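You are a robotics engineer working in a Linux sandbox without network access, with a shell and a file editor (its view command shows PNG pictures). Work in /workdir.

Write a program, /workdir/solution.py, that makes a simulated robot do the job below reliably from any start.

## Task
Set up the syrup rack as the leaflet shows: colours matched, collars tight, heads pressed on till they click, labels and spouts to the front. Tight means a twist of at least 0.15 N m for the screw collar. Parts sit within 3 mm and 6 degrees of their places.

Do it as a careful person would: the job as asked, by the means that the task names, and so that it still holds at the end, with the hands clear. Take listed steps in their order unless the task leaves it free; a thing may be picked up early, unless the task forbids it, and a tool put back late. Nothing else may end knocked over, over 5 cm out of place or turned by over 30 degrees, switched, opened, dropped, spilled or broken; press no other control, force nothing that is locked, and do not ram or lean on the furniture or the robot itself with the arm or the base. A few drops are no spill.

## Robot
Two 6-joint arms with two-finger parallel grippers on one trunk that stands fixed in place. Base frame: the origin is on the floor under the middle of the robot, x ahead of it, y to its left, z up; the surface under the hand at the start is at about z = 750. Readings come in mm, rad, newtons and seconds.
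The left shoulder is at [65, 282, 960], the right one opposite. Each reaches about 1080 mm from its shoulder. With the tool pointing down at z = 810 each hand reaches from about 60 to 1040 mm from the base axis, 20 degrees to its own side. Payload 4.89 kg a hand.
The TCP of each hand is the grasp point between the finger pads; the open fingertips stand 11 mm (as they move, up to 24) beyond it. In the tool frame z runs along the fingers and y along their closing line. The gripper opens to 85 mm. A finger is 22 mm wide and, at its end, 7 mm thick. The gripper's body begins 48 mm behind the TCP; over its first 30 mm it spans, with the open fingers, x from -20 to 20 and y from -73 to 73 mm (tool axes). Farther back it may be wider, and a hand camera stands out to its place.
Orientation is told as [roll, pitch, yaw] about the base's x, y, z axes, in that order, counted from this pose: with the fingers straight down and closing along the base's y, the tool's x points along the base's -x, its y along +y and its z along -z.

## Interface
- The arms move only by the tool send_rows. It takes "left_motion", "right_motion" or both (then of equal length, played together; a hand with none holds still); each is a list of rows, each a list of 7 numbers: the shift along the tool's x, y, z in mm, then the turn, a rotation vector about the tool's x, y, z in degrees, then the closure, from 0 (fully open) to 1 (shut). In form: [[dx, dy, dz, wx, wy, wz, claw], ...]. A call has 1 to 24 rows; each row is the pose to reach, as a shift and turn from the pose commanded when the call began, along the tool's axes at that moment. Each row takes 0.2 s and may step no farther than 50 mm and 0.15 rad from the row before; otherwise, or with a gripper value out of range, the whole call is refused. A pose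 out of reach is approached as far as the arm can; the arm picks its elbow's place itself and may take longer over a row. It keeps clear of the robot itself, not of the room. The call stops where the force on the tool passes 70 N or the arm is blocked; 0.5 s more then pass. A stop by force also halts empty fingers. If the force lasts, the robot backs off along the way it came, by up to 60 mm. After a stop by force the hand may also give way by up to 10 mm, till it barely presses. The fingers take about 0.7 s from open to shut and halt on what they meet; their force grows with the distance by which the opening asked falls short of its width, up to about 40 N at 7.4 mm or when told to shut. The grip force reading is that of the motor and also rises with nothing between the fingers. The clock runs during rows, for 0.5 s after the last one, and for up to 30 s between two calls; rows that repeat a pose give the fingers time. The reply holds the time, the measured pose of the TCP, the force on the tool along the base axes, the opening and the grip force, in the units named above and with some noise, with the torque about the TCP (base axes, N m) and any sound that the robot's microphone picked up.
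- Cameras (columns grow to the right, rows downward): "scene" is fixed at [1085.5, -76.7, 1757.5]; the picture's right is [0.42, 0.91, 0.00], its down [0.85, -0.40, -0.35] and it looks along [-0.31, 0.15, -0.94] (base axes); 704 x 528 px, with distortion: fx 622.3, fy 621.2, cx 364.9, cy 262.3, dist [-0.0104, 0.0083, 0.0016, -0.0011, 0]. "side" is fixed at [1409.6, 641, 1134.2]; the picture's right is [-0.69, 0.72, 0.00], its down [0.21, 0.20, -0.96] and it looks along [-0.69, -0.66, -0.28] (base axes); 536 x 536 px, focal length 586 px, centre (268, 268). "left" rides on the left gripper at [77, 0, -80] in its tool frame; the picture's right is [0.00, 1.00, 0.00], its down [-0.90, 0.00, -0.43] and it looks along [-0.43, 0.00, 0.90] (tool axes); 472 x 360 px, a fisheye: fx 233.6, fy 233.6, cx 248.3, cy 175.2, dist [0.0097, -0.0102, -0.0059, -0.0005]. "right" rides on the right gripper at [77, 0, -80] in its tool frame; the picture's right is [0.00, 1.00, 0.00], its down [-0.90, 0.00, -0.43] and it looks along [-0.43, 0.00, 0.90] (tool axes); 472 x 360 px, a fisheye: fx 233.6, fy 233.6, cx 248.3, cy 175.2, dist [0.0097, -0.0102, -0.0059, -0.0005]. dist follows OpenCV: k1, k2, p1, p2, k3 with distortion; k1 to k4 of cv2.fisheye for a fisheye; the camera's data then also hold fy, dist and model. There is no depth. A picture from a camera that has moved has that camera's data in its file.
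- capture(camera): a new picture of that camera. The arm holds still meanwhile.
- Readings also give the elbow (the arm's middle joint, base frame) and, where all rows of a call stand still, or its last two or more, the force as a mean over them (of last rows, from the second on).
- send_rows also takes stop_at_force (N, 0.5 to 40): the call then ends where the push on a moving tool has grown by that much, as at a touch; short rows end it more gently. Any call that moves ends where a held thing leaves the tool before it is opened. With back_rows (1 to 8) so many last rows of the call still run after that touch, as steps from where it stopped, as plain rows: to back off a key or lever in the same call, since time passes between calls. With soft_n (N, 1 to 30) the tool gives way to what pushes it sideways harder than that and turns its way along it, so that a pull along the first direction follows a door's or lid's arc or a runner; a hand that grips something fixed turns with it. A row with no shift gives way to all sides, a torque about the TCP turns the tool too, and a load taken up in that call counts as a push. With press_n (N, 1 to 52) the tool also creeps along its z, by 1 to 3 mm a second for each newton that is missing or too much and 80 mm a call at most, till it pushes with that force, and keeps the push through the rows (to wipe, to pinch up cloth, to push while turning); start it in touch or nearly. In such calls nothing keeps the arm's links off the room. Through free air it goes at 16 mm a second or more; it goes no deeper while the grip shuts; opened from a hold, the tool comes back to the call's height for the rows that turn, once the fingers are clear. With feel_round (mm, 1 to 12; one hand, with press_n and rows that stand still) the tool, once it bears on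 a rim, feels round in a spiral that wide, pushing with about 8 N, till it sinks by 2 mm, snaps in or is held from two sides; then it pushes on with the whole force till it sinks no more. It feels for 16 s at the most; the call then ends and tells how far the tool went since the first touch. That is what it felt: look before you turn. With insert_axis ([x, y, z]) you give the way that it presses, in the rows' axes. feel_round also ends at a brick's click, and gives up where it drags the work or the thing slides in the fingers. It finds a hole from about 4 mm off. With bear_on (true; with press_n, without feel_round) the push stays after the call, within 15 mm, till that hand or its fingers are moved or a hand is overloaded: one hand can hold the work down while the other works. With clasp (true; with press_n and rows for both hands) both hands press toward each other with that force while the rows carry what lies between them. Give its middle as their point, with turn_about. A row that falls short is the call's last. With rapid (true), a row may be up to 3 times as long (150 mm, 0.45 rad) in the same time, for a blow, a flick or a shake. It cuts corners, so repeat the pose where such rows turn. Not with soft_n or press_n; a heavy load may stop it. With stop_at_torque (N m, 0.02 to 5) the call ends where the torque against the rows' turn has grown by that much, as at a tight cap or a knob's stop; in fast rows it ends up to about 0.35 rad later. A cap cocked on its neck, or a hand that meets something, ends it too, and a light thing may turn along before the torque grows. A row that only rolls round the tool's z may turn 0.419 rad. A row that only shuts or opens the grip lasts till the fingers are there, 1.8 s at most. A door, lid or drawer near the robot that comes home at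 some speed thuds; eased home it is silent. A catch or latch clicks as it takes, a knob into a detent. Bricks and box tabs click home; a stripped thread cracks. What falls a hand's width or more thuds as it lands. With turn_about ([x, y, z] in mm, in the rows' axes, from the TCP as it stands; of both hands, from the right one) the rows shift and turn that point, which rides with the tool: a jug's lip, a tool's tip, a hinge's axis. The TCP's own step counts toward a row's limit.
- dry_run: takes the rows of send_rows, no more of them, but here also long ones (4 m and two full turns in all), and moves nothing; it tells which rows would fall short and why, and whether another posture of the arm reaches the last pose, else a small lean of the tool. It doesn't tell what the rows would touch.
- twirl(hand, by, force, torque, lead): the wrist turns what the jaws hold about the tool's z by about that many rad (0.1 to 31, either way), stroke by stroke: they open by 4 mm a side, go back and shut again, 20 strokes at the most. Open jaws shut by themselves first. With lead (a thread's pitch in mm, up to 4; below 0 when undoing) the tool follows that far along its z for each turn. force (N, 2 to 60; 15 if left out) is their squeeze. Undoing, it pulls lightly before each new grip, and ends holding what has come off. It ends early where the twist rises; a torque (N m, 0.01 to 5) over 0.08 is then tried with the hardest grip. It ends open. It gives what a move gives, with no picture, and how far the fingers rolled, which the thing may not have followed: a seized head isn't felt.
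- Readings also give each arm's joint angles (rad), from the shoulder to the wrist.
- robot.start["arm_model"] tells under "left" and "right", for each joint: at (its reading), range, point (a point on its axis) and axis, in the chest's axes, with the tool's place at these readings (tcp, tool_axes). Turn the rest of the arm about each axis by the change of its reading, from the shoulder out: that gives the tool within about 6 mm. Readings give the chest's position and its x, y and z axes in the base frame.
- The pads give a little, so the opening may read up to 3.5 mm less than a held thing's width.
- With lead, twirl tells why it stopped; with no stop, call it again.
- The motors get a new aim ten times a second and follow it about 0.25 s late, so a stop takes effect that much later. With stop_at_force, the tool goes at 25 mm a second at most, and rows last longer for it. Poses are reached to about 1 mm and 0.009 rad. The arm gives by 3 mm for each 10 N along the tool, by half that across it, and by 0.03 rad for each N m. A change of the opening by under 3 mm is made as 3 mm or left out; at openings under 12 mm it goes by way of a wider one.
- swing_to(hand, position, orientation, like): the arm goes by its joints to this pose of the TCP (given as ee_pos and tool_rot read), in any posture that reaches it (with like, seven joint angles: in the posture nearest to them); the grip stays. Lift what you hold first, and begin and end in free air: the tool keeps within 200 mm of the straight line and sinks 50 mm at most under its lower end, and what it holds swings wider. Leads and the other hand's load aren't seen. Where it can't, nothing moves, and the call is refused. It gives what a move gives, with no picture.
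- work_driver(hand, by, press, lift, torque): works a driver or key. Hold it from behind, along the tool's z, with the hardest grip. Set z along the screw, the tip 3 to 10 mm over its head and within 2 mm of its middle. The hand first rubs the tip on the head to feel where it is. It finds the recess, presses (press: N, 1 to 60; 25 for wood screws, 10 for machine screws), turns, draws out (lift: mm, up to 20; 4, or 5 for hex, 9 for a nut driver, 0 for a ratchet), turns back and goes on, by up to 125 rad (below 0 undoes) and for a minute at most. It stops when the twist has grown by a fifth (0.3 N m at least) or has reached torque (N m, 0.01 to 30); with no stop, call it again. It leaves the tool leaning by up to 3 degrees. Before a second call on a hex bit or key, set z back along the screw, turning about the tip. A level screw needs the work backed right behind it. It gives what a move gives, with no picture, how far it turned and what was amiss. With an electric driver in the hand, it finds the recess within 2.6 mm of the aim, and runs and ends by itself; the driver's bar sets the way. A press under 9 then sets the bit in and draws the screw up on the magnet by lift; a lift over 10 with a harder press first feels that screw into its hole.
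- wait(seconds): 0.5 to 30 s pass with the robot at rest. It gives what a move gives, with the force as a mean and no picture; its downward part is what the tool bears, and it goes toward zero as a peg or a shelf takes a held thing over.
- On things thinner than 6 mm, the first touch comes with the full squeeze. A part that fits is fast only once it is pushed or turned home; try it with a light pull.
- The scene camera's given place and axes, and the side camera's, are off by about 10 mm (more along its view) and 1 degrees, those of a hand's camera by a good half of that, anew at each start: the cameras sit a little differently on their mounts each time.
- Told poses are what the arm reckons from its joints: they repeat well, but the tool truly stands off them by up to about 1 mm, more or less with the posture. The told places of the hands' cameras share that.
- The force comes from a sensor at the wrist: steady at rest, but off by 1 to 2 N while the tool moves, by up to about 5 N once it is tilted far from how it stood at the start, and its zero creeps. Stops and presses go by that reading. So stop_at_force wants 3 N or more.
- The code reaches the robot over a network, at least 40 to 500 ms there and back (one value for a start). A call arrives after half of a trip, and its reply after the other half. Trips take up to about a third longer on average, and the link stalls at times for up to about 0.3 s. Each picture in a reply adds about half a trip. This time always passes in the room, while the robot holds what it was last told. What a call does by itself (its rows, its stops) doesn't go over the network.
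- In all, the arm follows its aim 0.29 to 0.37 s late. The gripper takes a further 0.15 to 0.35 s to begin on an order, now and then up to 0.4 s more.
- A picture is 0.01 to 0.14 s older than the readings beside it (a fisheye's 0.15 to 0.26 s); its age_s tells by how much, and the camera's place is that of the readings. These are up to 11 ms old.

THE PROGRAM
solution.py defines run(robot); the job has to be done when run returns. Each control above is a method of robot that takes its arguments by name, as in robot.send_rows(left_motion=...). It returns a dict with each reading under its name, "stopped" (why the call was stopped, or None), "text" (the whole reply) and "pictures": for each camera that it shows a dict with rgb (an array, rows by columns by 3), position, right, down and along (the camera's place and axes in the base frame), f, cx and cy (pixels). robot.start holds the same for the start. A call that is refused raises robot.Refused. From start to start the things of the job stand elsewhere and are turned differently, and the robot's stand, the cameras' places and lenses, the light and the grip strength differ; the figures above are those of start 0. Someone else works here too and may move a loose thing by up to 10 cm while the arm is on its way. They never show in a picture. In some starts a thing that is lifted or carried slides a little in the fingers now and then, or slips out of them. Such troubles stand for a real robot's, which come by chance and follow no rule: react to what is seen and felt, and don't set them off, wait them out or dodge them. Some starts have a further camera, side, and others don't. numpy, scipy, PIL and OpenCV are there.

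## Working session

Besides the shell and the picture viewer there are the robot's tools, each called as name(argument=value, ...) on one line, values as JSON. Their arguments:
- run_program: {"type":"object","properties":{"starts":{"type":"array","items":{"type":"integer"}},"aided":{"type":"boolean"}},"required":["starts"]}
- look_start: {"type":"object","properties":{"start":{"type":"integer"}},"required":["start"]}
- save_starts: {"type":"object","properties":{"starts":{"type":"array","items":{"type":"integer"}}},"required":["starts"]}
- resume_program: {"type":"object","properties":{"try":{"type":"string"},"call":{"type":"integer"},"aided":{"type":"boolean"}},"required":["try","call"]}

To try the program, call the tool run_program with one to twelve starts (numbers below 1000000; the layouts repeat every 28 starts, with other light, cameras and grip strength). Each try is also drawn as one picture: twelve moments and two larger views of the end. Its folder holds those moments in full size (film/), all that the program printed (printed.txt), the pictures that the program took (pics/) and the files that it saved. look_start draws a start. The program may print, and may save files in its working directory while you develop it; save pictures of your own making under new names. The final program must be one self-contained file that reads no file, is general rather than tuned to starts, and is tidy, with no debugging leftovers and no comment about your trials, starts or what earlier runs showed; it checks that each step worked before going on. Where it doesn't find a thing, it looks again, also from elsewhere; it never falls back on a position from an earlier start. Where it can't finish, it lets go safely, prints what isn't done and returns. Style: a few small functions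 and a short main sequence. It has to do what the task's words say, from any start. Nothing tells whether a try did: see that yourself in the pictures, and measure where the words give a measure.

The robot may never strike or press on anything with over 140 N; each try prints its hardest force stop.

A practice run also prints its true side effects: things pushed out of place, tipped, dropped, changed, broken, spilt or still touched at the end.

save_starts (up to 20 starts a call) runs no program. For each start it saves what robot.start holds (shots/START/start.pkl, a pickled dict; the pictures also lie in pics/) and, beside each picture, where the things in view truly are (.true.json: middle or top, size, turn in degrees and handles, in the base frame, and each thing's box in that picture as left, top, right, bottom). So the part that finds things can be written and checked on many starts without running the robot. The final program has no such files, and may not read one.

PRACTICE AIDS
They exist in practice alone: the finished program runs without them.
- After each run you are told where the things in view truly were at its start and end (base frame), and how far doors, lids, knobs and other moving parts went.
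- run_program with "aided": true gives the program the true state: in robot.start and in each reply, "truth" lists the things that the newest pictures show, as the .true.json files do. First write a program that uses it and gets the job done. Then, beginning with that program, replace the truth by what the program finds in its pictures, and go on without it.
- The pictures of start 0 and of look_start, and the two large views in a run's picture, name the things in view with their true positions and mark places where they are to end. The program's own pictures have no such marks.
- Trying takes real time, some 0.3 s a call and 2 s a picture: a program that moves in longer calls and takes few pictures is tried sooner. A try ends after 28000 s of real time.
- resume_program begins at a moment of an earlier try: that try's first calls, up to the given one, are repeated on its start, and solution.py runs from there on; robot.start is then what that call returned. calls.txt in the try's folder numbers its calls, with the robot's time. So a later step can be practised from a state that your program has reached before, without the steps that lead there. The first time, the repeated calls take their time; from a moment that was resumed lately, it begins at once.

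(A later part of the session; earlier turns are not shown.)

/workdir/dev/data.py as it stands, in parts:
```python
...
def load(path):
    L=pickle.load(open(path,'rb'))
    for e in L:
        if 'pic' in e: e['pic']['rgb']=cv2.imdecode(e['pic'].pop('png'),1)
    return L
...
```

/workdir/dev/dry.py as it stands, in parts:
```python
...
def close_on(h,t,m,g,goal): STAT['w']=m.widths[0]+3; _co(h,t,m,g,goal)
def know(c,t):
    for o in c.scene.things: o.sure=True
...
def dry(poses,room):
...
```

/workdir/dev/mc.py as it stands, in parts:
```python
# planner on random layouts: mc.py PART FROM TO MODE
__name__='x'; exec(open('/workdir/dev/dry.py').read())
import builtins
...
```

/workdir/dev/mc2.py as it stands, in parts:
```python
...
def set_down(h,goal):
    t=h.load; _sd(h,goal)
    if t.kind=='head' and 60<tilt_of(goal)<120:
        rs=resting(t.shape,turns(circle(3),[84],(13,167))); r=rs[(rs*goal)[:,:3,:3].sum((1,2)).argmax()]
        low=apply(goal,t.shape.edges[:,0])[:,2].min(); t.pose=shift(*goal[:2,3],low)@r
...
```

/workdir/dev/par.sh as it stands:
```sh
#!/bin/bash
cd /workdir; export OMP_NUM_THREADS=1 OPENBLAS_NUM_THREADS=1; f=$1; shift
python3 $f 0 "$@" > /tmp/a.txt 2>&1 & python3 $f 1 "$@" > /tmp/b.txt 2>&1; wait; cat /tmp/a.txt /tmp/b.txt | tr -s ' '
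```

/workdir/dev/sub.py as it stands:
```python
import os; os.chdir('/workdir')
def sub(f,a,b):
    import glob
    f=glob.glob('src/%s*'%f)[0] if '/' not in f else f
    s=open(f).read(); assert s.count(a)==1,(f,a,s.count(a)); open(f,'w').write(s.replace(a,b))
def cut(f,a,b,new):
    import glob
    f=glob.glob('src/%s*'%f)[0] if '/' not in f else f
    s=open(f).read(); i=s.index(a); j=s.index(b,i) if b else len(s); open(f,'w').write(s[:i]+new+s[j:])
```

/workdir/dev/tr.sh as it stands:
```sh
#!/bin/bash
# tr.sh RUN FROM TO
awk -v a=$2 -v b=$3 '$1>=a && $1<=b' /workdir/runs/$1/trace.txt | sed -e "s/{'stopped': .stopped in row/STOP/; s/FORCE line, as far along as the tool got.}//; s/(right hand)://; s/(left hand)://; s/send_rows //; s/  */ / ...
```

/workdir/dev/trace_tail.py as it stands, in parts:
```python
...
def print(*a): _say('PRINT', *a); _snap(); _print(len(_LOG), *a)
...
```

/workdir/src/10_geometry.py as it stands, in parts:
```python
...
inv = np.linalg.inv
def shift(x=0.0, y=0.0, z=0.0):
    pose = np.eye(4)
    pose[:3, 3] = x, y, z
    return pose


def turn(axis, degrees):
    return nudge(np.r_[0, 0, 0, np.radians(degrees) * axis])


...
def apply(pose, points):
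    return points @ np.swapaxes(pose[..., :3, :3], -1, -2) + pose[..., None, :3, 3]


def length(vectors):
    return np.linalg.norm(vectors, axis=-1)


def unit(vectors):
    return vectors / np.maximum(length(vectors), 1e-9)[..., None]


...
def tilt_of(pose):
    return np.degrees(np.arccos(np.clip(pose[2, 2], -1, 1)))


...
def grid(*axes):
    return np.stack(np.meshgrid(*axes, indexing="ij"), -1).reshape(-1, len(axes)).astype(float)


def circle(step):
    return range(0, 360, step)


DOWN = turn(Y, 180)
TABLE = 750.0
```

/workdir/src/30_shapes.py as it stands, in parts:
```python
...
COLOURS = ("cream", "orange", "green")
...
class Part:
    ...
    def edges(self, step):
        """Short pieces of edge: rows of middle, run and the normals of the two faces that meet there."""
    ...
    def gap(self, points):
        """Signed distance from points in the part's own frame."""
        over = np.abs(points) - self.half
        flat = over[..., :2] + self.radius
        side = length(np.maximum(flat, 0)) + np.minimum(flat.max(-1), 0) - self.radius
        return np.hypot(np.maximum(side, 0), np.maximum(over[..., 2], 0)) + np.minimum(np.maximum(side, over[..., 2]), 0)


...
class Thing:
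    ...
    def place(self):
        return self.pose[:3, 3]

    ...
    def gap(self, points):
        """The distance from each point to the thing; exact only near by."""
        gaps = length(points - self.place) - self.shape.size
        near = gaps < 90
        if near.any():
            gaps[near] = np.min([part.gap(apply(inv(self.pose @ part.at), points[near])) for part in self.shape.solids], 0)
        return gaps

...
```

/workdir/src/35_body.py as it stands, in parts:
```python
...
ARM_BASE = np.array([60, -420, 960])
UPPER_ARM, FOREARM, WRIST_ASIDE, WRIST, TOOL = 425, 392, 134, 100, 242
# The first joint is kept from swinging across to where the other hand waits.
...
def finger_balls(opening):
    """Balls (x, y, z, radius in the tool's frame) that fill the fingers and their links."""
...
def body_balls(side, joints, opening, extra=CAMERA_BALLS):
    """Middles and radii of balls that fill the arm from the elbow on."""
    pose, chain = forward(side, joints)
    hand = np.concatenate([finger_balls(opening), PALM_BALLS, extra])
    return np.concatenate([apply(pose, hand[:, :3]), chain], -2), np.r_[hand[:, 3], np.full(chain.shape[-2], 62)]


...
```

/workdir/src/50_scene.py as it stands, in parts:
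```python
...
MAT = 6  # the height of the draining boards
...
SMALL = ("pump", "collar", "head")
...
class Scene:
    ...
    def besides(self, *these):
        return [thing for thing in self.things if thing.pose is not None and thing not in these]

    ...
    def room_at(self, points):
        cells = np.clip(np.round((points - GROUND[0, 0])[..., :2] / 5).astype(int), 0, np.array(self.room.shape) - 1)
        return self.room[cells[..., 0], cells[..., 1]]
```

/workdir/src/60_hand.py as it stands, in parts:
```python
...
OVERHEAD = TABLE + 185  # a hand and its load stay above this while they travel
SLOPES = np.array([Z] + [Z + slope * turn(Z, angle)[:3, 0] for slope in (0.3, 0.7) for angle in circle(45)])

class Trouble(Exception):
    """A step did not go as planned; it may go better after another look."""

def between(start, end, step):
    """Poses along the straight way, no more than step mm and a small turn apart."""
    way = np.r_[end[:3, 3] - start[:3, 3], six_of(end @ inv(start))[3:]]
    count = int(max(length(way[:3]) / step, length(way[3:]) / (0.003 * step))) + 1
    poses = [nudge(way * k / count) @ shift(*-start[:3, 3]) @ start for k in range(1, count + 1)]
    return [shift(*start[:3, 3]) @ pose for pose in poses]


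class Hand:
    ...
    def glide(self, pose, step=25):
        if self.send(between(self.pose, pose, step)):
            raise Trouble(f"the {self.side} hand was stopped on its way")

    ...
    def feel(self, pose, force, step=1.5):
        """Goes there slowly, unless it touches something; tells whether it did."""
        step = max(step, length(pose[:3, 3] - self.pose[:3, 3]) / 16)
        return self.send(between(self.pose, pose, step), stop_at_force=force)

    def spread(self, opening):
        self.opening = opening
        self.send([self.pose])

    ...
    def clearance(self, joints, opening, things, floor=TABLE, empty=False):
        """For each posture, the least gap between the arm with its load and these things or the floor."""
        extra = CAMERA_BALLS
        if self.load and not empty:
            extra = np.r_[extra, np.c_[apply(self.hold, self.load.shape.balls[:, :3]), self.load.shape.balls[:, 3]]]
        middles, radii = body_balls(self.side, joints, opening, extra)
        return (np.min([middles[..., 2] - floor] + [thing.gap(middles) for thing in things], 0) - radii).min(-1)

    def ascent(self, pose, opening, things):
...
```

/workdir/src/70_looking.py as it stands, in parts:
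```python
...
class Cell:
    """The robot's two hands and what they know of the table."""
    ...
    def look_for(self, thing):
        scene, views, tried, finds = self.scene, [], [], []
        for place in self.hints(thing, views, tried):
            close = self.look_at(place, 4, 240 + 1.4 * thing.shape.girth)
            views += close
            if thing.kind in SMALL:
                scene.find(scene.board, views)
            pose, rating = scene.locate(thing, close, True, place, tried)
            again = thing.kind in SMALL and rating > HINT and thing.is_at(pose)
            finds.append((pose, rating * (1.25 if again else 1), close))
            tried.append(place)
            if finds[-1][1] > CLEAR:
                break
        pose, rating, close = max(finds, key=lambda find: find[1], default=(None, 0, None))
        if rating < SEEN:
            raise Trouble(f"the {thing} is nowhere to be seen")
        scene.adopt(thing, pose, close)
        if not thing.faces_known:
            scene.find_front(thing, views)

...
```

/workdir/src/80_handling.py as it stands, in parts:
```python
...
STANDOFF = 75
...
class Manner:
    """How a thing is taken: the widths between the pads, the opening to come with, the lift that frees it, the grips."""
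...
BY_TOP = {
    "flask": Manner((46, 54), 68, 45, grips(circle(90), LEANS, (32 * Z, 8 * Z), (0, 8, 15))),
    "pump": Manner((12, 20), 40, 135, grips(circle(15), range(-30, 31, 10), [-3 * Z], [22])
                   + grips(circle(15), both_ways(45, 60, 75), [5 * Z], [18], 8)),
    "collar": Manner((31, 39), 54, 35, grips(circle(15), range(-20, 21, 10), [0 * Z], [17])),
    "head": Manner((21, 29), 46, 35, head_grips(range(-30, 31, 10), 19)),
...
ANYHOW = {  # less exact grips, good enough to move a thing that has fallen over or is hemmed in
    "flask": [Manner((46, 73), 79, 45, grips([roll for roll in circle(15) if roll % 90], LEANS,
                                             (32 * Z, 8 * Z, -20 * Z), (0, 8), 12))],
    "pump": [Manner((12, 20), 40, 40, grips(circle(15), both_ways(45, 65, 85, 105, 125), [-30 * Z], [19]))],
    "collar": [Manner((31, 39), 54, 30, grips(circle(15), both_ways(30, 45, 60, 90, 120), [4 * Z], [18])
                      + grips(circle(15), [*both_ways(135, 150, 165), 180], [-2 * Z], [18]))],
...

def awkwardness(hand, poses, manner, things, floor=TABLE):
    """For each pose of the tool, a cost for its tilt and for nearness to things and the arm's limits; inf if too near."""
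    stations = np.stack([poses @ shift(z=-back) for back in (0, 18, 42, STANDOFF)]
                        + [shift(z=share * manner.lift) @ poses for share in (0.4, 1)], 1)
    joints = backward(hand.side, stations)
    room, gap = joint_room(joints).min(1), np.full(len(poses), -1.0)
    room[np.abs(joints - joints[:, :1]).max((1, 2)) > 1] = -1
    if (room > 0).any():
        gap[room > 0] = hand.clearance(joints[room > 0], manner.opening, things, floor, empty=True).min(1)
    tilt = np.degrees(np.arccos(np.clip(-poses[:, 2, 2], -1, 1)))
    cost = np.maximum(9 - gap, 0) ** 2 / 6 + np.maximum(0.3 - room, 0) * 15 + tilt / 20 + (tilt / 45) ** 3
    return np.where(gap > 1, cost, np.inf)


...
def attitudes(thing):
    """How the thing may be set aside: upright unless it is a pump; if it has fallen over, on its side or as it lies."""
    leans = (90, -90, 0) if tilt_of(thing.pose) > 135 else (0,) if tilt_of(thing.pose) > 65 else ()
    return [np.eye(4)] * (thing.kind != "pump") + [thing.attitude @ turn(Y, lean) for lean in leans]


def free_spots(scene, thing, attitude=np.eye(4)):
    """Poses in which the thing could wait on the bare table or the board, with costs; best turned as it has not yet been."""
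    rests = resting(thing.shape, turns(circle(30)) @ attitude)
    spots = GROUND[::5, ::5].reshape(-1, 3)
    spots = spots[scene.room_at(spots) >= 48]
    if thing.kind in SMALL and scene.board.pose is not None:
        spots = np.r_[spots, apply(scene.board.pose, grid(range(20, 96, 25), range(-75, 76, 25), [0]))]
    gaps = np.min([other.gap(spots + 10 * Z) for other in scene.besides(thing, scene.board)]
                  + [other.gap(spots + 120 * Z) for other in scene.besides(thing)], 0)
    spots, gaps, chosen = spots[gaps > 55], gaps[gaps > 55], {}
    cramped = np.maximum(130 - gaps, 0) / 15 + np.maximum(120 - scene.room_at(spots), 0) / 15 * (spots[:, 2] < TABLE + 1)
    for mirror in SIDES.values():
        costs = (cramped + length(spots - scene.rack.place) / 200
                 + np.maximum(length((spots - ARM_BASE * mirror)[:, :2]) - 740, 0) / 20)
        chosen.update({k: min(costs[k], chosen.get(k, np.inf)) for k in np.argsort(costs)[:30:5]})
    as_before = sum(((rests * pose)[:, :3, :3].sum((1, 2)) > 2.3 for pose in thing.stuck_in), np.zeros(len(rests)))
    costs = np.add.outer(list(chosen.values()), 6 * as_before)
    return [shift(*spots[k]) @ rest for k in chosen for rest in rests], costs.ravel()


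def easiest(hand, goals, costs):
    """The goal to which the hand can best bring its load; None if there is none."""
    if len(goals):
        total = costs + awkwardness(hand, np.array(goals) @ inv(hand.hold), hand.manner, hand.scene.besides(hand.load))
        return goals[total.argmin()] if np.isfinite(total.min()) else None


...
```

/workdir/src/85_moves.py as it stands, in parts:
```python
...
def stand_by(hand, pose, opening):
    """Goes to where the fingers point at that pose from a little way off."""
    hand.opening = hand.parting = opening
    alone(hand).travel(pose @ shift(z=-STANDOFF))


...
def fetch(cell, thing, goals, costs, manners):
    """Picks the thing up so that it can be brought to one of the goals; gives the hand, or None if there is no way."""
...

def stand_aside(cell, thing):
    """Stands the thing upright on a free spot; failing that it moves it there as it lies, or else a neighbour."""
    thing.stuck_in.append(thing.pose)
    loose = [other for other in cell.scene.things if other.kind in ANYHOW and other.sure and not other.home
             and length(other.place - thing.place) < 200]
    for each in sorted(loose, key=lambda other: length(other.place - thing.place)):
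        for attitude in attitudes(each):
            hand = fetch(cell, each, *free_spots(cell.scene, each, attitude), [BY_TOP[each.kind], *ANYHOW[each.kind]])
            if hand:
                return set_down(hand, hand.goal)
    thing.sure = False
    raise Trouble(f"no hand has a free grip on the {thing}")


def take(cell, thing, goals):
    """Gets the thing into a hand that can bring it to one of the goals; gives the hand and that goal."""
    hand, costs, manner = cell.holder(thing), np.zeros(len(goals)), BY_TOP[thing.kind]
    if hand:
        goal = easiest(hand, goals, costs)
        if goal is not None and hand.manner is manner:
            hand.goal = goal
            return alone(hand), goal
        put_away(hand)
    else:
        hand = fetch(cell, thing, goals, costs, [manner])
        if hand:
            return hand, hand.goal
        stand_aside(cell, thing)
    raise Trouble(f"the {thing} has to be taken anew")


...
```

View /workdir/view/room.png

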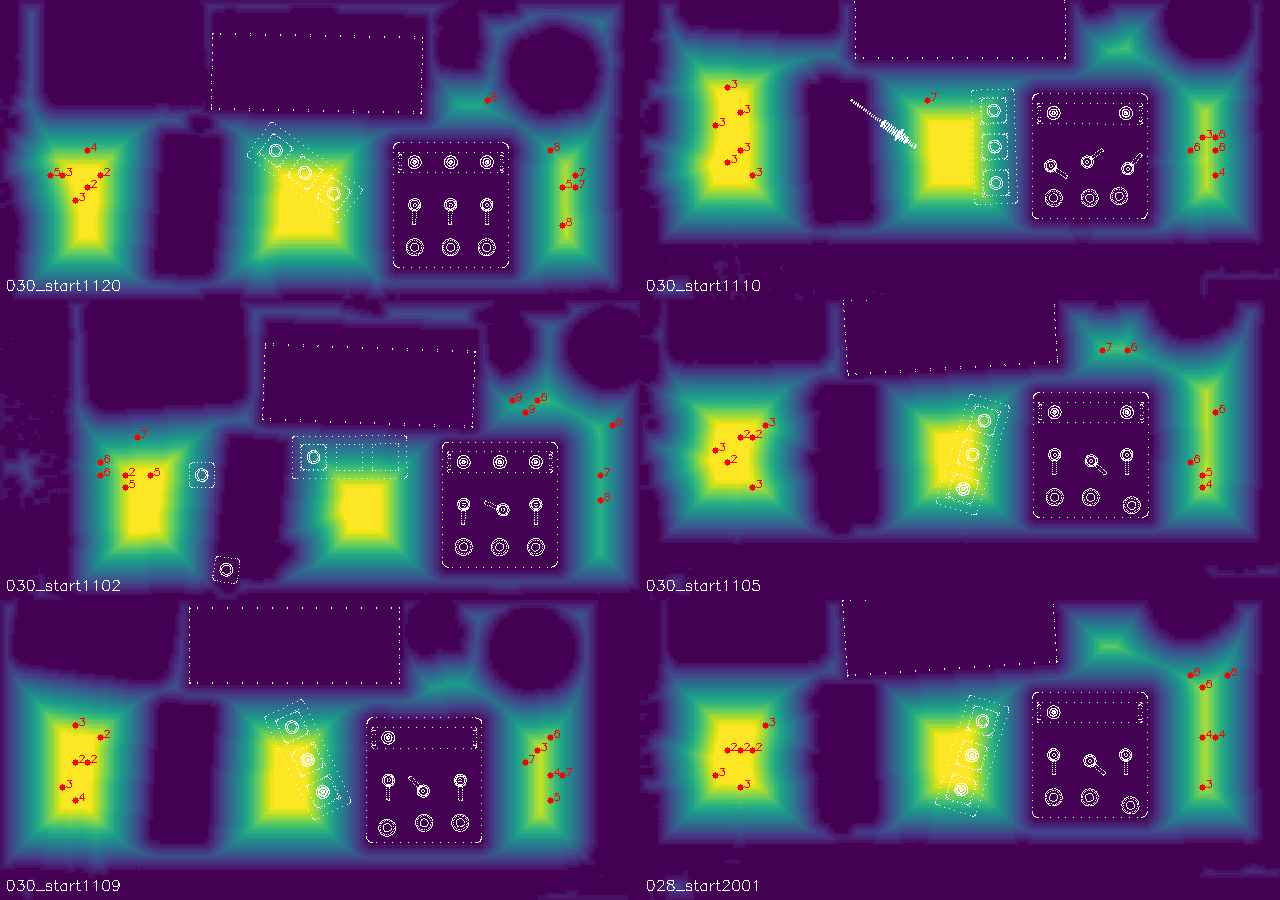

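```bash
cd /workdir; grep -nE "saucer|cup" runs/030_start1110/trace.txt | cut -c1-200 | head; k=$(grep -E "MOVED saucer" runs/030_start1110/trace.txt | head -1 | awk '{print $1}'); dev/tr.sh 030_start1110 $((k-8)) $((k+2)) 220; echo; grep -nE "saucer|cup" runs/030_start1120/trace.txt | cut -c1-200 | head;  k=$(grep -E "MOVED coffee" runs/030_start1120/trace.txt | head -1 | awk '{print $1}'); dev/tr.sh 030_start1120 $((k-8)) $((k+2)) 220
```

```text
348:603     !! MOVED saucer [460. 484. 761.] -> [463. 488. 772.] yaw -73.0 -71.0 tilt 0 19
350:605     !! MOVED saucer [463. 488. 772.] -> [467. 482. 761.] yaw -71.0 -57.0 tilt 19 0
596 fetch cream head -> left (798.1 264.2 797.3 h174.3 t75.5) err[-0.4 -1.6 29.8] h167.0 t76
596 set_down left (770.0 485.0 762.5 h150.0 t0.0)
603 !! MOVED saucer [460. 484. 761.] -> [463. 488. 772.] yaw -73.0 -71.0 tilt 0 19
603 lower left (770.0 485.0 762.5 h150.0 t0.0) 30 14 -> 0.81 (769.7 484.6 763.3 h149.8 t0.5) err[-15.3 218.7 -1.7] h167.0 t76
605 !! MOVED saucer [463. 488. 772.] -> [467. 482. 761.] yaw -71.0 -57.0 tilt 19 0
605 * {} [702.9, 520.0, 812.4] F [-1.9, 0.4, 0.3] T [0.02, -0.1, 0.02] w 64.5 {'the left forearm leant on something, up to 5 N': ''}
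605 take cream head -> (770.0 485.0 762.5 h150.0 t0.0) UNSURE err[-15. 219.1 -2.5] h167.0 t76
605 PRINT Setback: the cream head has to be taken anew.
605 fit_head cream

269:404     !! MOVED coffee cup [520. 290. 784.] -> [522. 292. 788.] yaw 178.0 179.0 tilt 0 6
270:407     !! MOVED coffee cup [524. 293. 789.] -> [524. 285. 802.] yaw -179.0 -174.0 tilt 9 45 in tool [-29.9 -84.7  40.3] [-58.7 -80.    4.3]
273:408     !! MOVED coffee cup [524. 285. 802.] -> [481. 274. 787.] yaw -174.0 -155.0 tilt 45 9 in tool [-58.7 -80.    4.3] [ -70.5 -118.6   28. ]
274:409     !! MOVED coffee cup [481. 274. 787.] -> [487. 269. 784.] yaw -155.0 -147.0 tilt 9 0
400 !! MOVED cream pump head [770. 334. 770.] -> [769. 338. 770.] yaw 139.0 135.0 tilt 85 86 in tool [-3.8 -6.6 18.3] [ -5.7 -11.8 20.1]
400 !! MOVED orange pump head [844. 188. 768.] -> [843. 192. 768.] yaw 90.0 90.0 tilt 0 0
400 !! MOVED wide draining board [830. 260. 814.] -> [829. 264. 814.] yaw 90.0 90.0 tilt 0 0 in tool [ 40.9 49.8 -58. ] [ 39. 44.4 -56.4]
401 fetch cream head -> left (774.2 322.8 792.5 h111.9 t88.9) err[ 0.7 2.2 24.8] h139.0 t85
401 set_down left (620.0 310.0 762.1 h-157.7 t88.8)
402 !! MOVED orange pump head [842. 194. 768.] -> [812. 244. 768.] yaw 89.0 87.0 tilt 0 17
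402 !! MOVED wide draining board [829. 266. 814.] -> [811. 314. 814.] yaw 89.0 78.0 tilt 0 0 in tool [ 51.6 44.5 -35.4] [ -65. -109.9 130.9]
404 !! MOVED cream pump head [652. 301. 973.] -> [605. 308. 808.] yaw 177.0 -130.0 tilt 119 67 in tool [ -5.7 -11.8 21.1] [ -6.3 -11.5 11.9]
404 !! MOVED coffee cup [520. 290. 784.] -> [522. 292. 788.] yaw 178.0 179.0 tilt 0 6
```

```bash
cd /workdir; cat dev/stuck.py; cat dev/mcf.sh; grep -lE "no hand has a free" runs/*/printed.txt | tr '\n' ' '
```

```text
exec(open('/workdir/dev/rp.py').read())
for run, call, kind, col in [('114',538,'heads','orange'),('117',325,'heads','cream'),('125',531,'heads','orange'),('128',665,'heads','green'),('118',422,'heads','orange'),('130',921,'heads','orange'),('136',291,'pumps','orange'),('136',225,'pumps','orange')]:
    c = cell_at('018_start'+run, call); sc = c.scene
    for t in sc.things: t.failed_grips = []
    th = getattr(sc, kind)[col]
    rel = inv(sc.board.pose) @ th.pose
    print(run, th, rel[:3,3].round(0), 'tilt %d' % tilt_of(th.pose), 'axis', rel[:3,2].round(1), 'spout', (-rel[:3,1]).round(1))
    ms = [BY_TOP[th.kind], *ANYHOW[th.kind]]
    print('   usable at start', [[int(np.isfinite(awkwardness(h, th.pose @ m.grips, m, sc.besides(th))).sum()) for h in c.hands] for m in ms])
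    for a in attitudes(th):
        r = plan(c, th, *free_spots(sc, th, a), ms)
        print('   ', round(tilt_of(a)), r and (r[0].side, ms.index(r[1]), r[3][:3,3].round(0), round(180 - tilt_of(th.pose @ r[2]))))
#!/bin/bash
sed -e 's/PRINT //g; s/ | Not done.*/ FAIL/; s/no hand has a free grip on/NOGRIP/; s/| the [a-z ]* has to be taken anew//g; s/ tilt [0-9]* at//; s/\([lr]\):\(.\)[a-z]*_[a-z]*/\1\2/g' | cut -c1-150
runs/015_start78/printed.txt runs/017_start95/printed.txt runs/018_start113/printed.txt runs/018_start114/printed.txt runs/018_start117/printed.txt runs/018_start118/printed.txt runs/018_start125/printed.txt runs/018_start128/printed.txt runs/018_start130/printed.txt runs/018_start136/printed.txt runs/021_start128/printed.txt runs/021_start140/printed.txt runs/021_start143/printed.txt runs/021_start147/printed.txt runs/021_start150/printed.txt runs/021_start151/printed.txt runs/025_start1049/printed.txt runs/025_start1052/printed.txt runs/027_start2001/printed.txt runs/030_start1102/printed.txt runs/030_start1105/printed.txt runs/030_start1109/printed.txt runs/030_start1122/printed.txt 
```

```bash
cd /workdir; cat > dev/mk_drops.py <<'E'
# collects the states in which a dropped part had just been found again
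exec(open('/workdir/dev/rp.py').read())
import re
out=[]
for f in sorted(glob.glob('/workdir/runs/0[123]*/snaps.pkl')):
    name=os.path.basename(os.path.dirname(f))
    if name<'017': continue
    try: S=pickle.load(open(f,'rb'))
    except Exception as e: print(name,'unreadable'); continue
    tr=open(os.path.dirname(f)+'/trace.txt').read().split('\n')
    for i,l in enumerate(tr):
        m=re.match(r'\s*(\d+)\s+PRINT.* the (\w+ )?(pump|collar|head|flask) slipped',l)
        if not m: continue
        k=int(m[1]); s0=[s for s in S if s[0]>=k][0]
        idx=[j for j,d in enumerate(s0[1]) if d['kind']==m[3] and not d['sure'] and (not m[2] or d['colour']==m[2].strip())]
        if not idx: continue
        j=idx[0]; s1=[s for s in S if s[0]>k and s[1][j]['sure']]
        if not s1: print(name,k,m[3],'never found'); continue
        s1=s1[0]
        if any(h['load'] is not None for h in s1[3]):
            s1=[s for s in S if s[0]<s1[0] and s[0]>=k and all(h['load'] is None for h in s[3])][-1]
            if not s1[1][j]['sure']: continue
        a=[x for x in tr[i:] if re.match(r'\s*\d+\s+adopt +(\w+ )?'+m[3],x)]
        out.append((name,k,j,s1[1],s1[2],a[0].split('err')[-1] if a else ''))
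print(len(out)); pickle.dump(out,open('/workdir/cache/drops.pkl','wb'))
for name,k,j,T,_,a in out: print(name,k,T[j]['colour'],T[j]['kind'],T[j]['pose'][:3,3].round(),round(tilt_of(T[j]['pose'])),a)
E
python3 dev/mk_drops.py | tr -s ' '
```

```text
018_start113 1009 head never found
018_start113 1027 head never found
018_start130 909 collar never found
018_start136 206 head never found
021_start129 773 head never found
030_start1104 456 head never found
030_start1116 149 pump never found
110
017_start89 69 orange flask [ 616. -430. 774.] 91 [ 0.5 -0.3 -1.1] true h-99.0 t90
017_start90 89 orange flask [ 706. -122. 826.] 0 [-0.3 0.9 -0.3] true h81.0 t0
018_start114 290 cream head [693. 461. 767.] 71 [-1.1 -0.5 0. ] true h169.0 t75
018_start114 491 orange head [669. 280. 769.] 177 [-1.1 -1. 1.5] true h112.0 t180
018_start114 526 green head [743. 362. 769.] 55 [-0.9 -0.7 2. ] true h112.0 t180
018_start116 189 dark collar [834. 264. 766.] 0 [ 0.1 -1.1 -0. ] true h-139.0 t0
018_start116 232 dark collar [822. 181. 766.] 0 [ 0.3 -1.2 -0. ] true h97.0 t0
018_start116 324 cream head [751. 195. 766.] 25 [-2.5 -1.3 -8.2] true h-66.0 t180
018_start116 792 orange head [824. 151. 767.] 77 [ 1.5 -0.3 -0.9] true h-128.0 t76
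018_start117 171 dark collar [847. 221. 766.] 0 [ 0.4 -0.1 0. ] true h12.0 t0
018_start117 276 cream head [685. 294. 767.] 72 [ 0.1 -1.3 -0.2] true h-133.0 t76
018_start117 298 green head [711. 308. 767.] 74 [-0.3 -1.4 -0.4] true h-132.0 t76
018_start117 313 orange head [740. 194. 769.] 98 [-0.3 -1.4 -0.4] true h-132.0 t76
018_start118 110 green flask [ 661. -177. 827.] 0 [-0. 0.8 -0.3] true h102.0 t0
018_start118 262 dark collar [816. 74. 766.] 0 [ 0.5 0.3 -0. ] true h88.0 t0
018_start118 312 cream head [768. 229. 767.] 78 [ 0.6 1.6 -1.4] true h67.0 t76
018_start118 390 orange head [779. 135. 768.] 177 [0.9 0.5 1.1] true h-131.0 t180
018_start120 66 cream flask [746. 128. 827.] 0 [-0.2 1.4 -0.3] true h-52.0 t0
018_start120 191 dark collar [815. 378. 766.] 0 [-0.4 1.6 -0. ] true h94.0 t0
018_start120 295 dark collar [812. 448. 766.] 0 [-0.2 0.8 -0. ] true h93.0 t0
018_start120 371 cream head [847. 445. 770.] 174 [0.4 2. 3. ] true h-112.0 t180
018_start120 491 orange head [696. 272. 770.] 176 [0.1 1. 2.7] true h145.0 t180
018_start120 609 green head [680. 355. 762.] 0 [ 3.5 1.2 -5.5] true h103.0 t180
018_start121 62 cream flask [ 859. -287. 775.] 91 [0.1 0.9 0.5] true h48.0 t90
018_start121 213 dark collar [817. 401. 766.] 0 [ 0.3 1.5 -0. ] true h98.0 t0
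018_start121 232 dark collar [817. 403. 766.] 0 [ 0.2 0.7 -0. ] true h90.0 t0
018_start121 387 cream head [708. 479. 763.] 93 [-1.8 2.4 1. ] true h66.0 t94
018_start121 526 orange head [765. 206. 770.] 177 [0.8 2. 2.6] true h-71.0 t180
018_start121 653 green head [698. 353. 766.] 168 [2.1 1.1 0.8] true h73.0 t180
018_start125 288 dark collar [817. 186. 766.] 0 [-0.4 0.7 0. ] true h89.0 t0
018_start125 348 cream head [781. 416. 762.] 77 [0. 1. 0.3] true h5.0 t77
018_start125 487 orange head [664. 216. 768.] 74 [-1.4 -0.7 -0.5] true h-156.0 t76
018_start125 519 green head [700. 314. 767.] 75 [-1.8 -0.8 -0.6] true h-156.0 t76
018_start128 498 orange head [769. 138. 767.] 150 [-1.2 6.4 1.9] true h-56.0 t161
018_start128 545 green head [671. 296. 769.] 177 [ 1.1 -1.3 -1.2] true h132.0 t76
018_start129 214 dark collar [857. 205. 766.] 0 [-0.3 0.9 -0. ] true h92.0 t0
018_start129 308 cream head [782. 227. 769.] 89 [-0.4 -0.5 0.9] true h173.0 t94
018_start129 328 cream head [815. 257. 767.] 72 [ 1.5 1.2 -0.6] true h-3.0 t76
018_start129 505 orange head [802. 134. 767.] 81 [-0.1 2.7 -0.4] true h55.0 t76
018_start129 686 green head [865. 243. 767.] 179 [ 0.5 -1.1 -1.2] true h-70.0 t180
018_start130 105 cream pump [723. 278. 763.] 88 [-43.3 61.6 -24.1] true h-132.0 t87
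018_start130 717 green head [750. 269. 769.] 21 [0.6 0.6 0.7] true h-118.0 t76
018_start130 765 dark collar [833. 319. 766.] 0 [-0.1 1.9 -0. ] true h-23.0 t0
018_start130 876 orange head [700. 127. 762.] 71 [0.6 0.6 0.7] true h-118.0 t76
018_start136 119 cream pump [800. 0. 905.] 0 [-2.1 0. 0.2] true h-34.0 t85
018_start136 170 orange pump [759. 152. 769.] 86 [-0.7 1. -0.5] true h-6.0 t85
018_start136 578 cream head [695. 334. 764.] 158 [-1.3 1.1 -0.7] true h46.0 t157
018_start136 694 green head [849. 305. 766.] 75 [-1.6 1.4 -2. ] true h-74.0 t76
021_start114 230 dark collar [812. 221. 760.] 0 [-0.6 0.1 -0. ] true h-172.0 t180
021_start114 427 orange head [760. 292. 769.] 22 [-1.5 -0.8 -1.9] true h87.0 t21
021_start128 117 cream pump [696. 238. 763.] 93 [-19.8 -0. 0.7] true h99.0 t85
021_start128 537 orange head [ 852. -356. 763.] 77 [2. 1.8 0.8] true h-138.0 t77
021_start129 383 orange head [796. 156. 768.] 93 [-0.9 -1. -0.8] true h167.0 t94
021_start129 494 green head [860. 240. 767.] 174 [ 0.1 -0.1 0.2] true h-55.0 t180
021_start140 166 cream pump [712. 292. 769.] 83 [-96.8 -64.1 -2.9] true h173.0 t85
021_start140 870 orange head [701. 492. 762.] 176 [1.1 0.8 1.3] true h141.0 t180
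021_start140 1050 orange head [702. 557. 763.] 91 [ 1.1 -0.4 -2.8] true h15.0 t94
021_start142 71 cream flask [770. 84. 827.] 0 [ 0.2 0.2 -0.3] true h66.0 t0
021_start142 145 cream pump [768. 82. 906.] 0 [-0.6 -1.1 1.6] true h-72.0 t85
021_start142 347 dark collar [824. 365. 766.] 0 [-0.4 -1. 0. ] true h86.0 t0
021_start142 434 cream head [763. 439. 769.] 92 [ 0.6 -1.9 1.3] true h-175.0 t94
021_start142 462 cream head [799. 508. 766.] 53 [ 0. -0.3 -0. ] true h104.0 t90
021_start142 714 orange head [716. 343. 767.] 71 [-0.9 -0.8 -0.8] true h165.0 t76
021_start143 393 cream head [ 605. -141. 763.] 103 [-234.9 -464.7 1.5] true h-144.0 t180
021_start143 1416 orange head [811. 119. 766.] 37 [-4.8 0.3 -9.8] true h-107.0 t180
021_start145 361 cream head [697. 306. 768.] 78 [ 0.7 -0.6 -0.2] true h-147.0 t76
021_start145 643 orange head [767. 124. 766.] 75 [ 0.5 1.4 -1.4] true h72.0 t76
021_start145 741 green head [758. 263. 764.] 108 [ 2.1 8. -2.9] true h-105.0 t180
021_start145 793 green head [813. 121. 769.] 177 [ 1.1 -0. 1.4] true h-139.0 t180
021_start147 159 cream pump [757. 351. 771.] 85 [2.2 0.3 1.2] true h157.0 t85
021_start147 348 dark collar [795. 536. 760.] 0 [ 1.7 0.2 -0.3] true h45.0 t180
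021_start147 579 dark collar [596. -90. 761.] 82 827 adopt collar (596.0 -89.5 760.9 h-157.2 t81.8) -> (596.0 -89.5 760.9 h-157.2 t81.8) 
021_start150 732 orange head [671. 472. 761.] 77 [ 1.5 -2.1 -1.2] true h142.0 t76
021_start151 422 cream head [553. -40. 763.] 101 [-110.5 -204.5 749.1] true h-158.0 t180
021_start151 826 green head [790. 281. 767.] 74 [ 0.2 -2.2 -1.3] true h113.0 t76
021_start155 287 cream head [782. 386. 765.] 155 [-0.8 0.4 1.2] true h-99.0 t160
021_start155 484 orange head [806. 114. 762.] 86 [ 0.1 -0.3 -0.5] true h-145.0 t89
021_start159 291 cream head [763. 342. 767.] 72 [-0.6 -2.5 -0.6] true h109.0 t76
021_start159 371 orange head [698. 163. 767.] 78 [-1.1 1.1 -1.3] true h-33.0 t76
021_start159 488 green head [724. 316. 768.] 90 [-1.6 0. -0.5] true h-52.0 t93
025_start1018 175 cream pump [737. -12. 906.] 0 [-1.5 0.2 -0.2] true h95.0 t0
025_start1023 51 cream flask [687. -89. 801.] 62 [-1. 0.8 -0.7] true h-97.0 t63
026_start1023 344 orange head [730. 173. 767.] 78 [-0.7 2.9 -1.1] true h64.0 t76
026_start1057 250 dark collar [866. 163. 766.] 0 [0.2 2.4 0. ] true h79.0 t0
028_start2004 77 orange flask [733. -30. 827.] 0 [-1.2 0.2 -0.3] true h-151.0 t0
030_start1102 356 dark collar [693. 208. 762.] 111 [-2.5 0.2 2.3] true h175.0 t180
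030_start1104 214 dark collar [851. 126. 760.] 0 [-0.9 -0.9 -0. ] true h-173.0 t0
030_start1104 1166 green head [710. 304. 768.] 179 [-0.5 -0.6 0.2] true h-3.0 t180
030_start1104 1277 green head [655. 219. 768.] 96 [-1.6 0.2 -0.5] true h29.0 t94
030_start1105 104 green flask [661. 49. 827.] 0 [-0.8 0.7 -0.3] true h27.0 t0
030_start1105 160 orange pump [731. 26. 906.] 0 [-0.7 2. -0.1] true h111.0 t85
030_start1105 409 dark collar [668. 130. 760.] 80 [2.7 3. 0.4] true h140.0 t180
030_start1105 554 cream head [844. 407. 762.] 174 [-0.9 2.2 1.7] true h57.0 t180
030_start1105 639 cream head [781. 329. 768.] 94 [-1.8 2.9 0.7] true h49.0 t94
030_start1108 334 cream head [720. 283. 769.] 175 [0.5 1.1 1.4] true h-105.0 t180
030_start1108 535 green head [587. -73. 762.] 0 [-0.5 1.1 0.5] true h-106.0 t0
030_start1109 313 dark collar [855. 45. 767.] 89 [ 0.4 -1.3 0.2] true h-113.0 t90
030_start1109 448 cream head [727. 270. 761.] 13 [-2.2 -1.2 -9.1] true h-49.0 t180
030_start1109 733 green head [603. 128. 764.] 177 [ 0.5 -1. 2.4] true h18.0 t180
030_start1110 107 cream pump [888. 216. 762.] 95 [ 1.3 -0.3 0.4] true h-122.0 t95
030_start1110 222 dark collar [807. 220. 766.] 0 [ 1. -0.2 -0. ] true h-76.0 t0
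030_start1112 351 dark collar [711. 244. 766.] 0 [ 0.6 1.1 -0. ] true h114.0 t0
030_start1112 484 orange head [725. 42. 761.] 75 [ 2.3 2.6 -0.7] true h4.0 t76
030_start1112 613 green head [634. 255. 769.] 178 [1. 1.4 1.4] true h2.0 t180
030_start1116 782 cream head [803. 108. 763.] 62 [ 92.7 -175.8 -8.1] true h127.0 t180
030_start1116 1264 green head [805. 146. 768.] 0 [-0.2 4.8 0.5] true h-167.0 t180
030_start1120 356 cream head [774. 322. 768.] 89 [0.6 1.7 0.3] true h138.0 t85
030_start1121 294 orange head [764. 180. 767.] 79 [-2.6 -0.7 -1.2] true h16.0 t76
030_start1122 123 cream pump [650. 137. 764.] 85 [0.9 1.3 0. ] true h147.0 t85
030_start1122 1662 cream head [539. -82. 765.] 102 [-214.5 -415.4 -19. ] true h85.0 t94
```

```bash
cd /workdir; python3 - <<'E'
exec(open('/workdir/dev/sub.py').read())
sub('60','''        middles, radii = body_balls(self.side, joints, opening, extra)
        return (np.min([middles[..., 2] - floor] +''','''        middles, radii = body_balls(self.side, joints, opening, extra)
        floor = np.maximum(floor, TABLE + CROCKERY * (radii == LINK_RADIUS))
        return (np.min([middles[..., 2] - floor] +''')
sub('60','''SLOPES = np''','''CROCKERY = 40  # the arm's links keep this high, for they reach over things that are not known
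SLOPES = np''')
sub('35','np.full(chain.shape[-2], 62)]','np.full(chain.shape[-2], LINK_RADIUS)]')
sub('35','''UPPER_ARM, FOREARM, WRIST_ASIDE, WRIST, TOOL = 425, 392, 134, 100, 242''','''UPPER_ARM, FOREARM, WRIST_ASIDE, WRIST, TOOL, LINK_RADIUS = 425, 392, 134, 100, 242, 62''')
E
cat > dev/mc3.py <<'E'
# the planner on recorded landings: par.sh dev/mc3.py all|[indices]
import sys; _a=sys.argv; sys.argv=sys.argv[:1]
exec(open('/workdir/dev/mc2.py').read()); sys.argv=_a
D=pickle.load(open('/workdir/cache/drops.pkl','rb'))
def state(i):
    name,k,j,T,room,_=D[i]
    POSE.update(right=shift(420,-520,1130)@DOWN,left=shift(420,520,1130)@DOWN); W.update(left=85,right=85); STAT.update(rows=0,log=[])
    c=Cell(types.SimpleNamespace(start={},Refused=KeyError,twirl=lambda **k:{'stopped':'twist'})); sc=c.scene; sc.room=room
    for t,d in zip(sc.things,T): t.pose,t.home,t.fast,t.sure=d['pose'],d['home'],d['fast'],True
    t=sc.things[j]; col=[cc for cc in COLOURS if getattr(sc,t.kind+'s')[cc] is t][0]
    if (name,k) in (('030_start1102',356),('030_start1105',409),('021_start114',230)): t.pose=shift(*t.place[:2],759.5)@DOWN
    return c,t,col
def go(i):
    global print
    c,t,col=state(i); t0=time.time(); tag='%s %s %d %s tilt %3.0f board %s rack %s'%(i,D[i][0][:3]+D[i][0][9:],D[i][1],t,tilt_of(t.pose),apply(inv(c.scene.board.pose),t.place[None])[0,:2].round(),apply(inv(c.scene.rack.pose),t.place[None])[0,:2].round())
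    ok=False; seen=[]
    for _ in range(12):
        try:
            if {'head':fit_head,'collar':fit_collar,'pump':insert_pump,'flask':seat_flask}[t.kind](c,col): ok=True; break
        except Trouble as e:
            if 'free grip' in str(e): seen.append('NOGRIP'); break
            if 'anew' not in str(e): seen.append(str(e))
    print('OK  ' if ok else 'FAIL',tag,'%.0fs'%(time.time()-t0),*dict.fromkeys(seen),'|',*[x for x in STAT['log'] if ':' in x or x.startswith(('gap','limit'))],flush=True)
if len(sys.argv)>2:
    for i in list(range(len(D)) if sys.argv[2]=='all' else eval(sys.argv[2]))[int(sys.argv[1])::2]: go(i)
E
time dev/par.sh dev/mc3.py all > /tmp/mc3_a.txt; grep -c ^OK /tmp/mc3_a.txt; grep -v ^OK /tmp/mc3_a.txt | cut -c1-220
```

```text
92
FAIL 4 018114 526 green head tilt 55 board [17. 5.] rack [-187. -200.] 10s NOGRIP | l:orange_head 34>150 ANY LYING l:orange_head 16>165 ANY LYING
FAIL 40 018130 105 cream pump tilt 88 board [-7. 17.] rack [ -19. -210.] 46s | r:orange_head 10>10
FAIL 50 021128 117 cream pump tilt 93 board [-36. -23.] rack [-135. -232.] 34s | l:green_head 15>15 ANY r:orange_head 15>15 ANY l:cream_head 30>30 r:collar 30>30 ANY
FAIL 54 021140 166 cream pump tilt 83 board [-120. 31.] rack [-224. -240.] 18s |
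FAIL 96 0301109 313 collar tilt 89 board [ 73. -164.] rack [-134. -12.] 17s | l:orange_head 10>10
FAIL 98 0301109 733 green head tilt 177 board [-180. -81.] rack [ 57. -196.] 1s NOGRIP |
FAIL 104 0301116 782 cream head tilt 62 board [ 22. -104.] rack [-100. -103.] 10s |
FAIL 106 0301120 356 cream head tilt 89 board [-56. 61.] rack [-289. -203.] 7s |
FAIL 108 0301122 123 cream pump tilt 85 board [ -81. -224.] rack [ 4. -66.] 2s NOGRIP | l:orange_head 20>20
FAIL 31 018125 487 orange head tilt 74 board [-63. -45.] rack [ 121. -162.] 29s | l:green_head 10>10
FAIL 43 018130 876 orange head tilt 71 board [ -30. -135.] rack [ 10. -59.] 8s NOGRIP | l:green_head 19>30
FAIL 45 018136 170 orange pump tilt 86 board [-19. -58.] rack [ -69. -160.] 15s |
FAIL 63 021143 393 cream head tilt 103 board [-176. -299.] rack [-126. 52.] 0s NOGRIP |
FAIL 69 021147 159 cream pump tilt 85 board [-26. -9.] rack [307. -8.] 16s |
FAIL 71 021147 579 collar tilt 82 board [-192. -448.] rack [-134. 155.] 1s NOGRIP |
FAIL 85 0301102 356 collar tilt 180 board [-136. -151.] rack [148. 40.] 3s NOGRIP |
FAIL 91 0301105 409 collar tilt 180 board [ -62. -131.] rack [ 90. -78.] 29s | l:green_head 10>10
FAIL 97 0301109 448 cream head tilt 13 board [-55. 61.] rack [-117. -270.] 7s | r:orange_head 15>15 ANY
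real	4m26.574s
user	5m0.139s
sys	0m0.704s
```

```bash
cd /workdir; python3 - <<'E'
exec(open('/workdir/dev/sub.py').read())
sub('80','''def free_spots(scene, thing, attitude''','''def openness(scene, thing, spots):
    """How far each spot is from the things around, near the ground and at the height of a hand."""
    return np.min([other.gap(spots + 10 * Z) for other in scene.besides(thing, scene.board)]
                  + [other.gap(spots + 120 * Z) for other in scene.besides(thing)], 0)


def free_spots(scene, thing, attitude''')
sub('80','''    gaps = np.min([other.gap(spots + 10 * Z) for other in scene.besides(thing, scene.board)]
                  + [other.gap(spots + 120 * Z) for other in scene.besides(thing)], 0)
    spots, gaps''','''    gaps = openness(scene, thing, spots)
    spots, gaps''')
sub('80','''def easiest(hand''','''def slides(scene, thing):
    """Shifts along the ground that bring the thing into the open past all else, with costs, best first."""
    ways = np.array([reach * turn(Z, heading)[:3, 0] for heading, reach in grid(circle(15), (30, 60, 100))])
    points, foot = apply(thing.pose, thing.shape.edges[::3, 0]) + 3 * Z, thing.place * (X + Y) + TABLE * Z
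    tracks = points + np.linspace(0.2, 1, 9)[:, None, None] * ways[:, None, None]
    free = np.min([other.gap(tracks).min((1, 2)) for other in scene.besides(thing)], 0) > 0
    gaps = np.minimum(openness(scene, thing, foot + np.r_[ways, [0 * Z]]), 110)
    on_board = scene.board.pose is not None and scene.board.gap(foot + ways) < 30
    costs = (gaps[-1] - gaps[:-1]) / 8 + length(ways) / 50
    usable = free & (costs < 0) & (on_board | (scene.room_at(foot + ways) > 25))
    return sorted(zip(costs[usable], ways[usable]), key=lambda slide: slide[0])


def plan_push(cell, thing):
    """The best hand, first pose of the tool and shift for pushing the thing into the open; None if there is no way."""
    points, others = apply(thing.pose, thing.shape.edges[:, 0]) - thing.place, cell.scene.besides(thing)
    ground = TABLE + MAT * (thing.place[2] + points[:, 2].min() > TABLE + MAT / 2)
    best, least = None, np.inf
    for (cost, way), hand in itertools.product(slides(cell.scene, thing), cell.hands):
        if cost + 1 < least:
            behind = 14 - (points[np.abs(points @ np.cross(Z, unit(way))) < 12] @ unit(way)).min()
            poses = shift(*(thing.place - behind * unit(way))[:2], ground) @ FINGERTIPS.grips
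            total = cost + FINGERTIPS.costs + awkwardness(hand, poses, FINGERTIPS, others + [thing])
            for share in (1, 0.75, 0.5, 0.25):
                usable = total < least
                total[usable] += awkwardness(hand, shift(*share * way) @ poses[usable], FINGERTIPS, others) / 4
            if total.min() < least:
                best, least = (hand, poses[total.argmin()], way), total.min()
    return best


def easiest(hand''')
sub('80','''def awkwardness(hand''','''def fingertips(lean, heading, roll):
    """The pose of the tool in which its shut fingertips are just clear of the ground at the origin."""
    pose, balls = turn(Z, heading) @ turn(Y, lean) @ turn(Z, roll) @ DOWN @ shift(z=-20), finger_balls(0)
    return shift(z=5 - (apply(pose, balls[:, :3])[:, 2] - balls[:, 3]).min()) @ pose, lean / 30


FINGERTIPS = Manner((), 0, 30, [fingertips(*way) for way in grid((8, 24, 40, 55), circle(30), circle(30))])


def awkwardness(hand''')
cut('85','def stand_aside(cell, thing):','def take(cell','''def push_out(cell, thing):
    """Slides the thing into the open with the tips of the shut fingers; tells whether there was a way to try that."""
    hand, pose, way = plan_push(cell, thing) or [None] * 3
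    if hand:
        thing.sure, thing.fell = False, True
        stand_by(hand, pose, 0)
        if not hand.feel(pose, 4, 3):
            hand.feel(shift(*way) @ pose, 5)
            thing.pose = shift(*way) @ thing.pose
        hand.glide(shift(*-6 * unit(way)) @ hand.pose)
        hand.glide(hand.pose @ shift(z=-STANDOFF), 15)
        hand.spread(BY_TOP[thing.kind].opening)
    return hand is not None


def move_aside(cell, thing):
    """Stands the thing upright on a free spot, or else lays it there; tells whether a hand could do so."""
    thing.stuck_in.append(thing.pose)
    for attitude in attitudes(thing):
        hand = fetch(cell, thing, *free_spots(cell.scene, thing, attitude), [BY_TOP[thing.kind], *ANYHOW[thing.kind]])
        if hand:
            set_down(hand, hand.goal)
            return True
    return False


def stand_aside(cell, thing):
    """Gets a thing that can't be taken as it is to a better place; failing that it clears away a neighbour."""
    if move_aside(cell, thing) or (thing.kind in SMALL and push_out(cell, thing)):
        return
    for other in sorted(cell.scene.besides(thing), key=lambda other: length(other.place - thing.place)):
        loose = other.kind in ANYHOW and other.sure and not other.home and len(other.stuck_in) < 1 + (other.kind == "flask")
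        if loose and length(other.place - thing.place) < 200 and move_aside(cell, other):
            return
    thing.sure = False
    raise DeadEnd(f"no hand has a free grip on the {thing}")


''')
sub('60','''def between(''','''class DeadEnd(Trouble):
    """Trouble that another look seldom cures."""


def between(''')
sub('70','raise Trouble(f"the {thing} is nowhere to be seen")','raise DeadEnd(f"the {thing} is nowhere to be seen")')
sub('90','''    for _ in range(12):
        try:
            if step(cell, *arguments):
                return True
        except (Trouble, cell.robot.Refused) as trouble:
            print(f"Setback: {trouble}.")
    return False''','''    patience = 16
    while patience > 0:
        patience -= 1
        try:
            if step(cell, *arguments):
                return True
        except (Trouble, cell.robot.Refused) as trouble:
            print(f"Setback: {trouble}.")
            patience -= 3 * isinstance(trouble, DeadEnd)
    return False''')
sub('dev/dry.py','def know(c,t):','''_pp=plan_push
def plan_push(c,t):
    t0=time.time(); r=_pp(c,t)
    if r: STAT['w']=0; STAT['log'].append('%s:PUSH %s lean %.0f (%.0fs)'%(r[0].side[0],r[2][:2].round(),180-tilt_of(r[1]),time.time()-t0))
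    return r
def know(c,t):''')
sub('dev/mc3.py','range(12)','range(16)')
E
time dev/par.sh dev/mc3.py "[4,40,50,54,96,98,104,106,108,31,43,45,63,69,71,85,91,97]" | cut -c1-330
```

```text
OK 4 018114 526 green head tilt 55 board [17. 5.] rack [-187. -200.] 14s | l:PUSH [42. 42.] lean 8 (13s) l:green_head 8>60 ANY
FAIL 50 021128 117 cream pump tilt 93 board [-36. -23.] rack [-135. -232.] 12s NOGRIP | l:green_head 15>15 ANY r:orange_head 15>15 ANY l:cream_head 30>30 r:collar 30>30 ANY
OK 96 0301109 313 collar tilt 89 board [ 73. -164.] rack [-134. -12.] 26s | l:PUSH [ 50. -87.] lean 24 (22s) r:collar 18>90 ANY LYING r:collar 45>45 ANY
FAIL 104 0301116 782 cream head tilt 62 board [ 22. -104.] rack [-100. -103.] 7s NOGRIP |
OK 108 0301122 123 cream pump tilt 85 board [ -81. -224.] rack [ 4. -66.] 7s | l:PUSH [-29. -8.] lean 24 (4s) l:cream_pump 20>105 ANY LYING r:cream_pump 55>30
FAIL 43 018130 876 orange head tilt 71 board [ -30. -135.] rack [ 10. -59.] 8s NOGRIP | l:green_head 19>30
FAIL 63 021143 393 cream head tilt 103 board [-176. -299.] rack [-126. 52.] 2s NOGRIP |
FAIL 71 021147 579 collar tilt 82 board [-192. -448.] rack [-134. 155.] 1s NOGRIP |
FAIL 91 0301105 409 collar tilt 180 board [ -62. -131.] rack [ 90. -78.] 18s NOGRIP | l:green_head 10>10
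FAIL 40 018130 105 cream pump tilt 88 board [-7. 17.] rack [ -19. -210.] 12s NOGRIP | r:orange_head 10>10
OK 54 021140 166 cream pump tilt 83 board [-120. 31.] rack [-224. -240.] 26s | l:PUSH [-26. -97.] lean 55 (25s) l:cream_pump 33>60
OK 98 0301109 733 green head tilt 177 board [-180. -81.] rack [ 57. -196.] 23s | l:PUSH [ 16. -58.] lean 24 (16s) r:green_head 17>165 ANY LYING r:green_head 46>135 ANY LYING r:green_head 24>60 ANY
FAIL 106 0301120 356 cream head tilt 89 board [-56. 61.] rack [-289. -203.] 37s NOGRIP |
OK 31 018125 487 orange head tilt 74 board [-63. -45.] rack [ 121. -162.] 46s | l:PUSH [26. 97.] lean 40 (33s) l:PUSH [26. 97.] lean 24 (11s) l:orange_head 44>30 ANY
OK 45 018136 170 orange pump tilt 86 board [-19. -58.] rack [ -69. -160.] 27s | l:PUSH [ 0. 30.] lean 8 (4s) l:orange_head 20>20 l:PUSH [ 21. -21.] lean 24 (14s) l:orange_pump 14>85 ANY LYING l:orange_pump 56>30
OK 69 021147 159 cream pump tilt 85 board [-26. -9.] rack [307. -8.] 4s | l:PUSH [ 8. 29.] lean 24 (3s) l:cream_pump 55>30
FAIL 85 0301102 356 collar tilt 180 board [-136. -151.] rack [148. 40.] 11s NOGRIP |
FAIL 97 0301109 448 cream head tilt 13 board [-55. 61.] rack [-117. -270.] 2s NOGRIP | r:orange_head 15>15 ANY
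real	3m8.461s
user	3m48.140s
sys	0m5.247s
```

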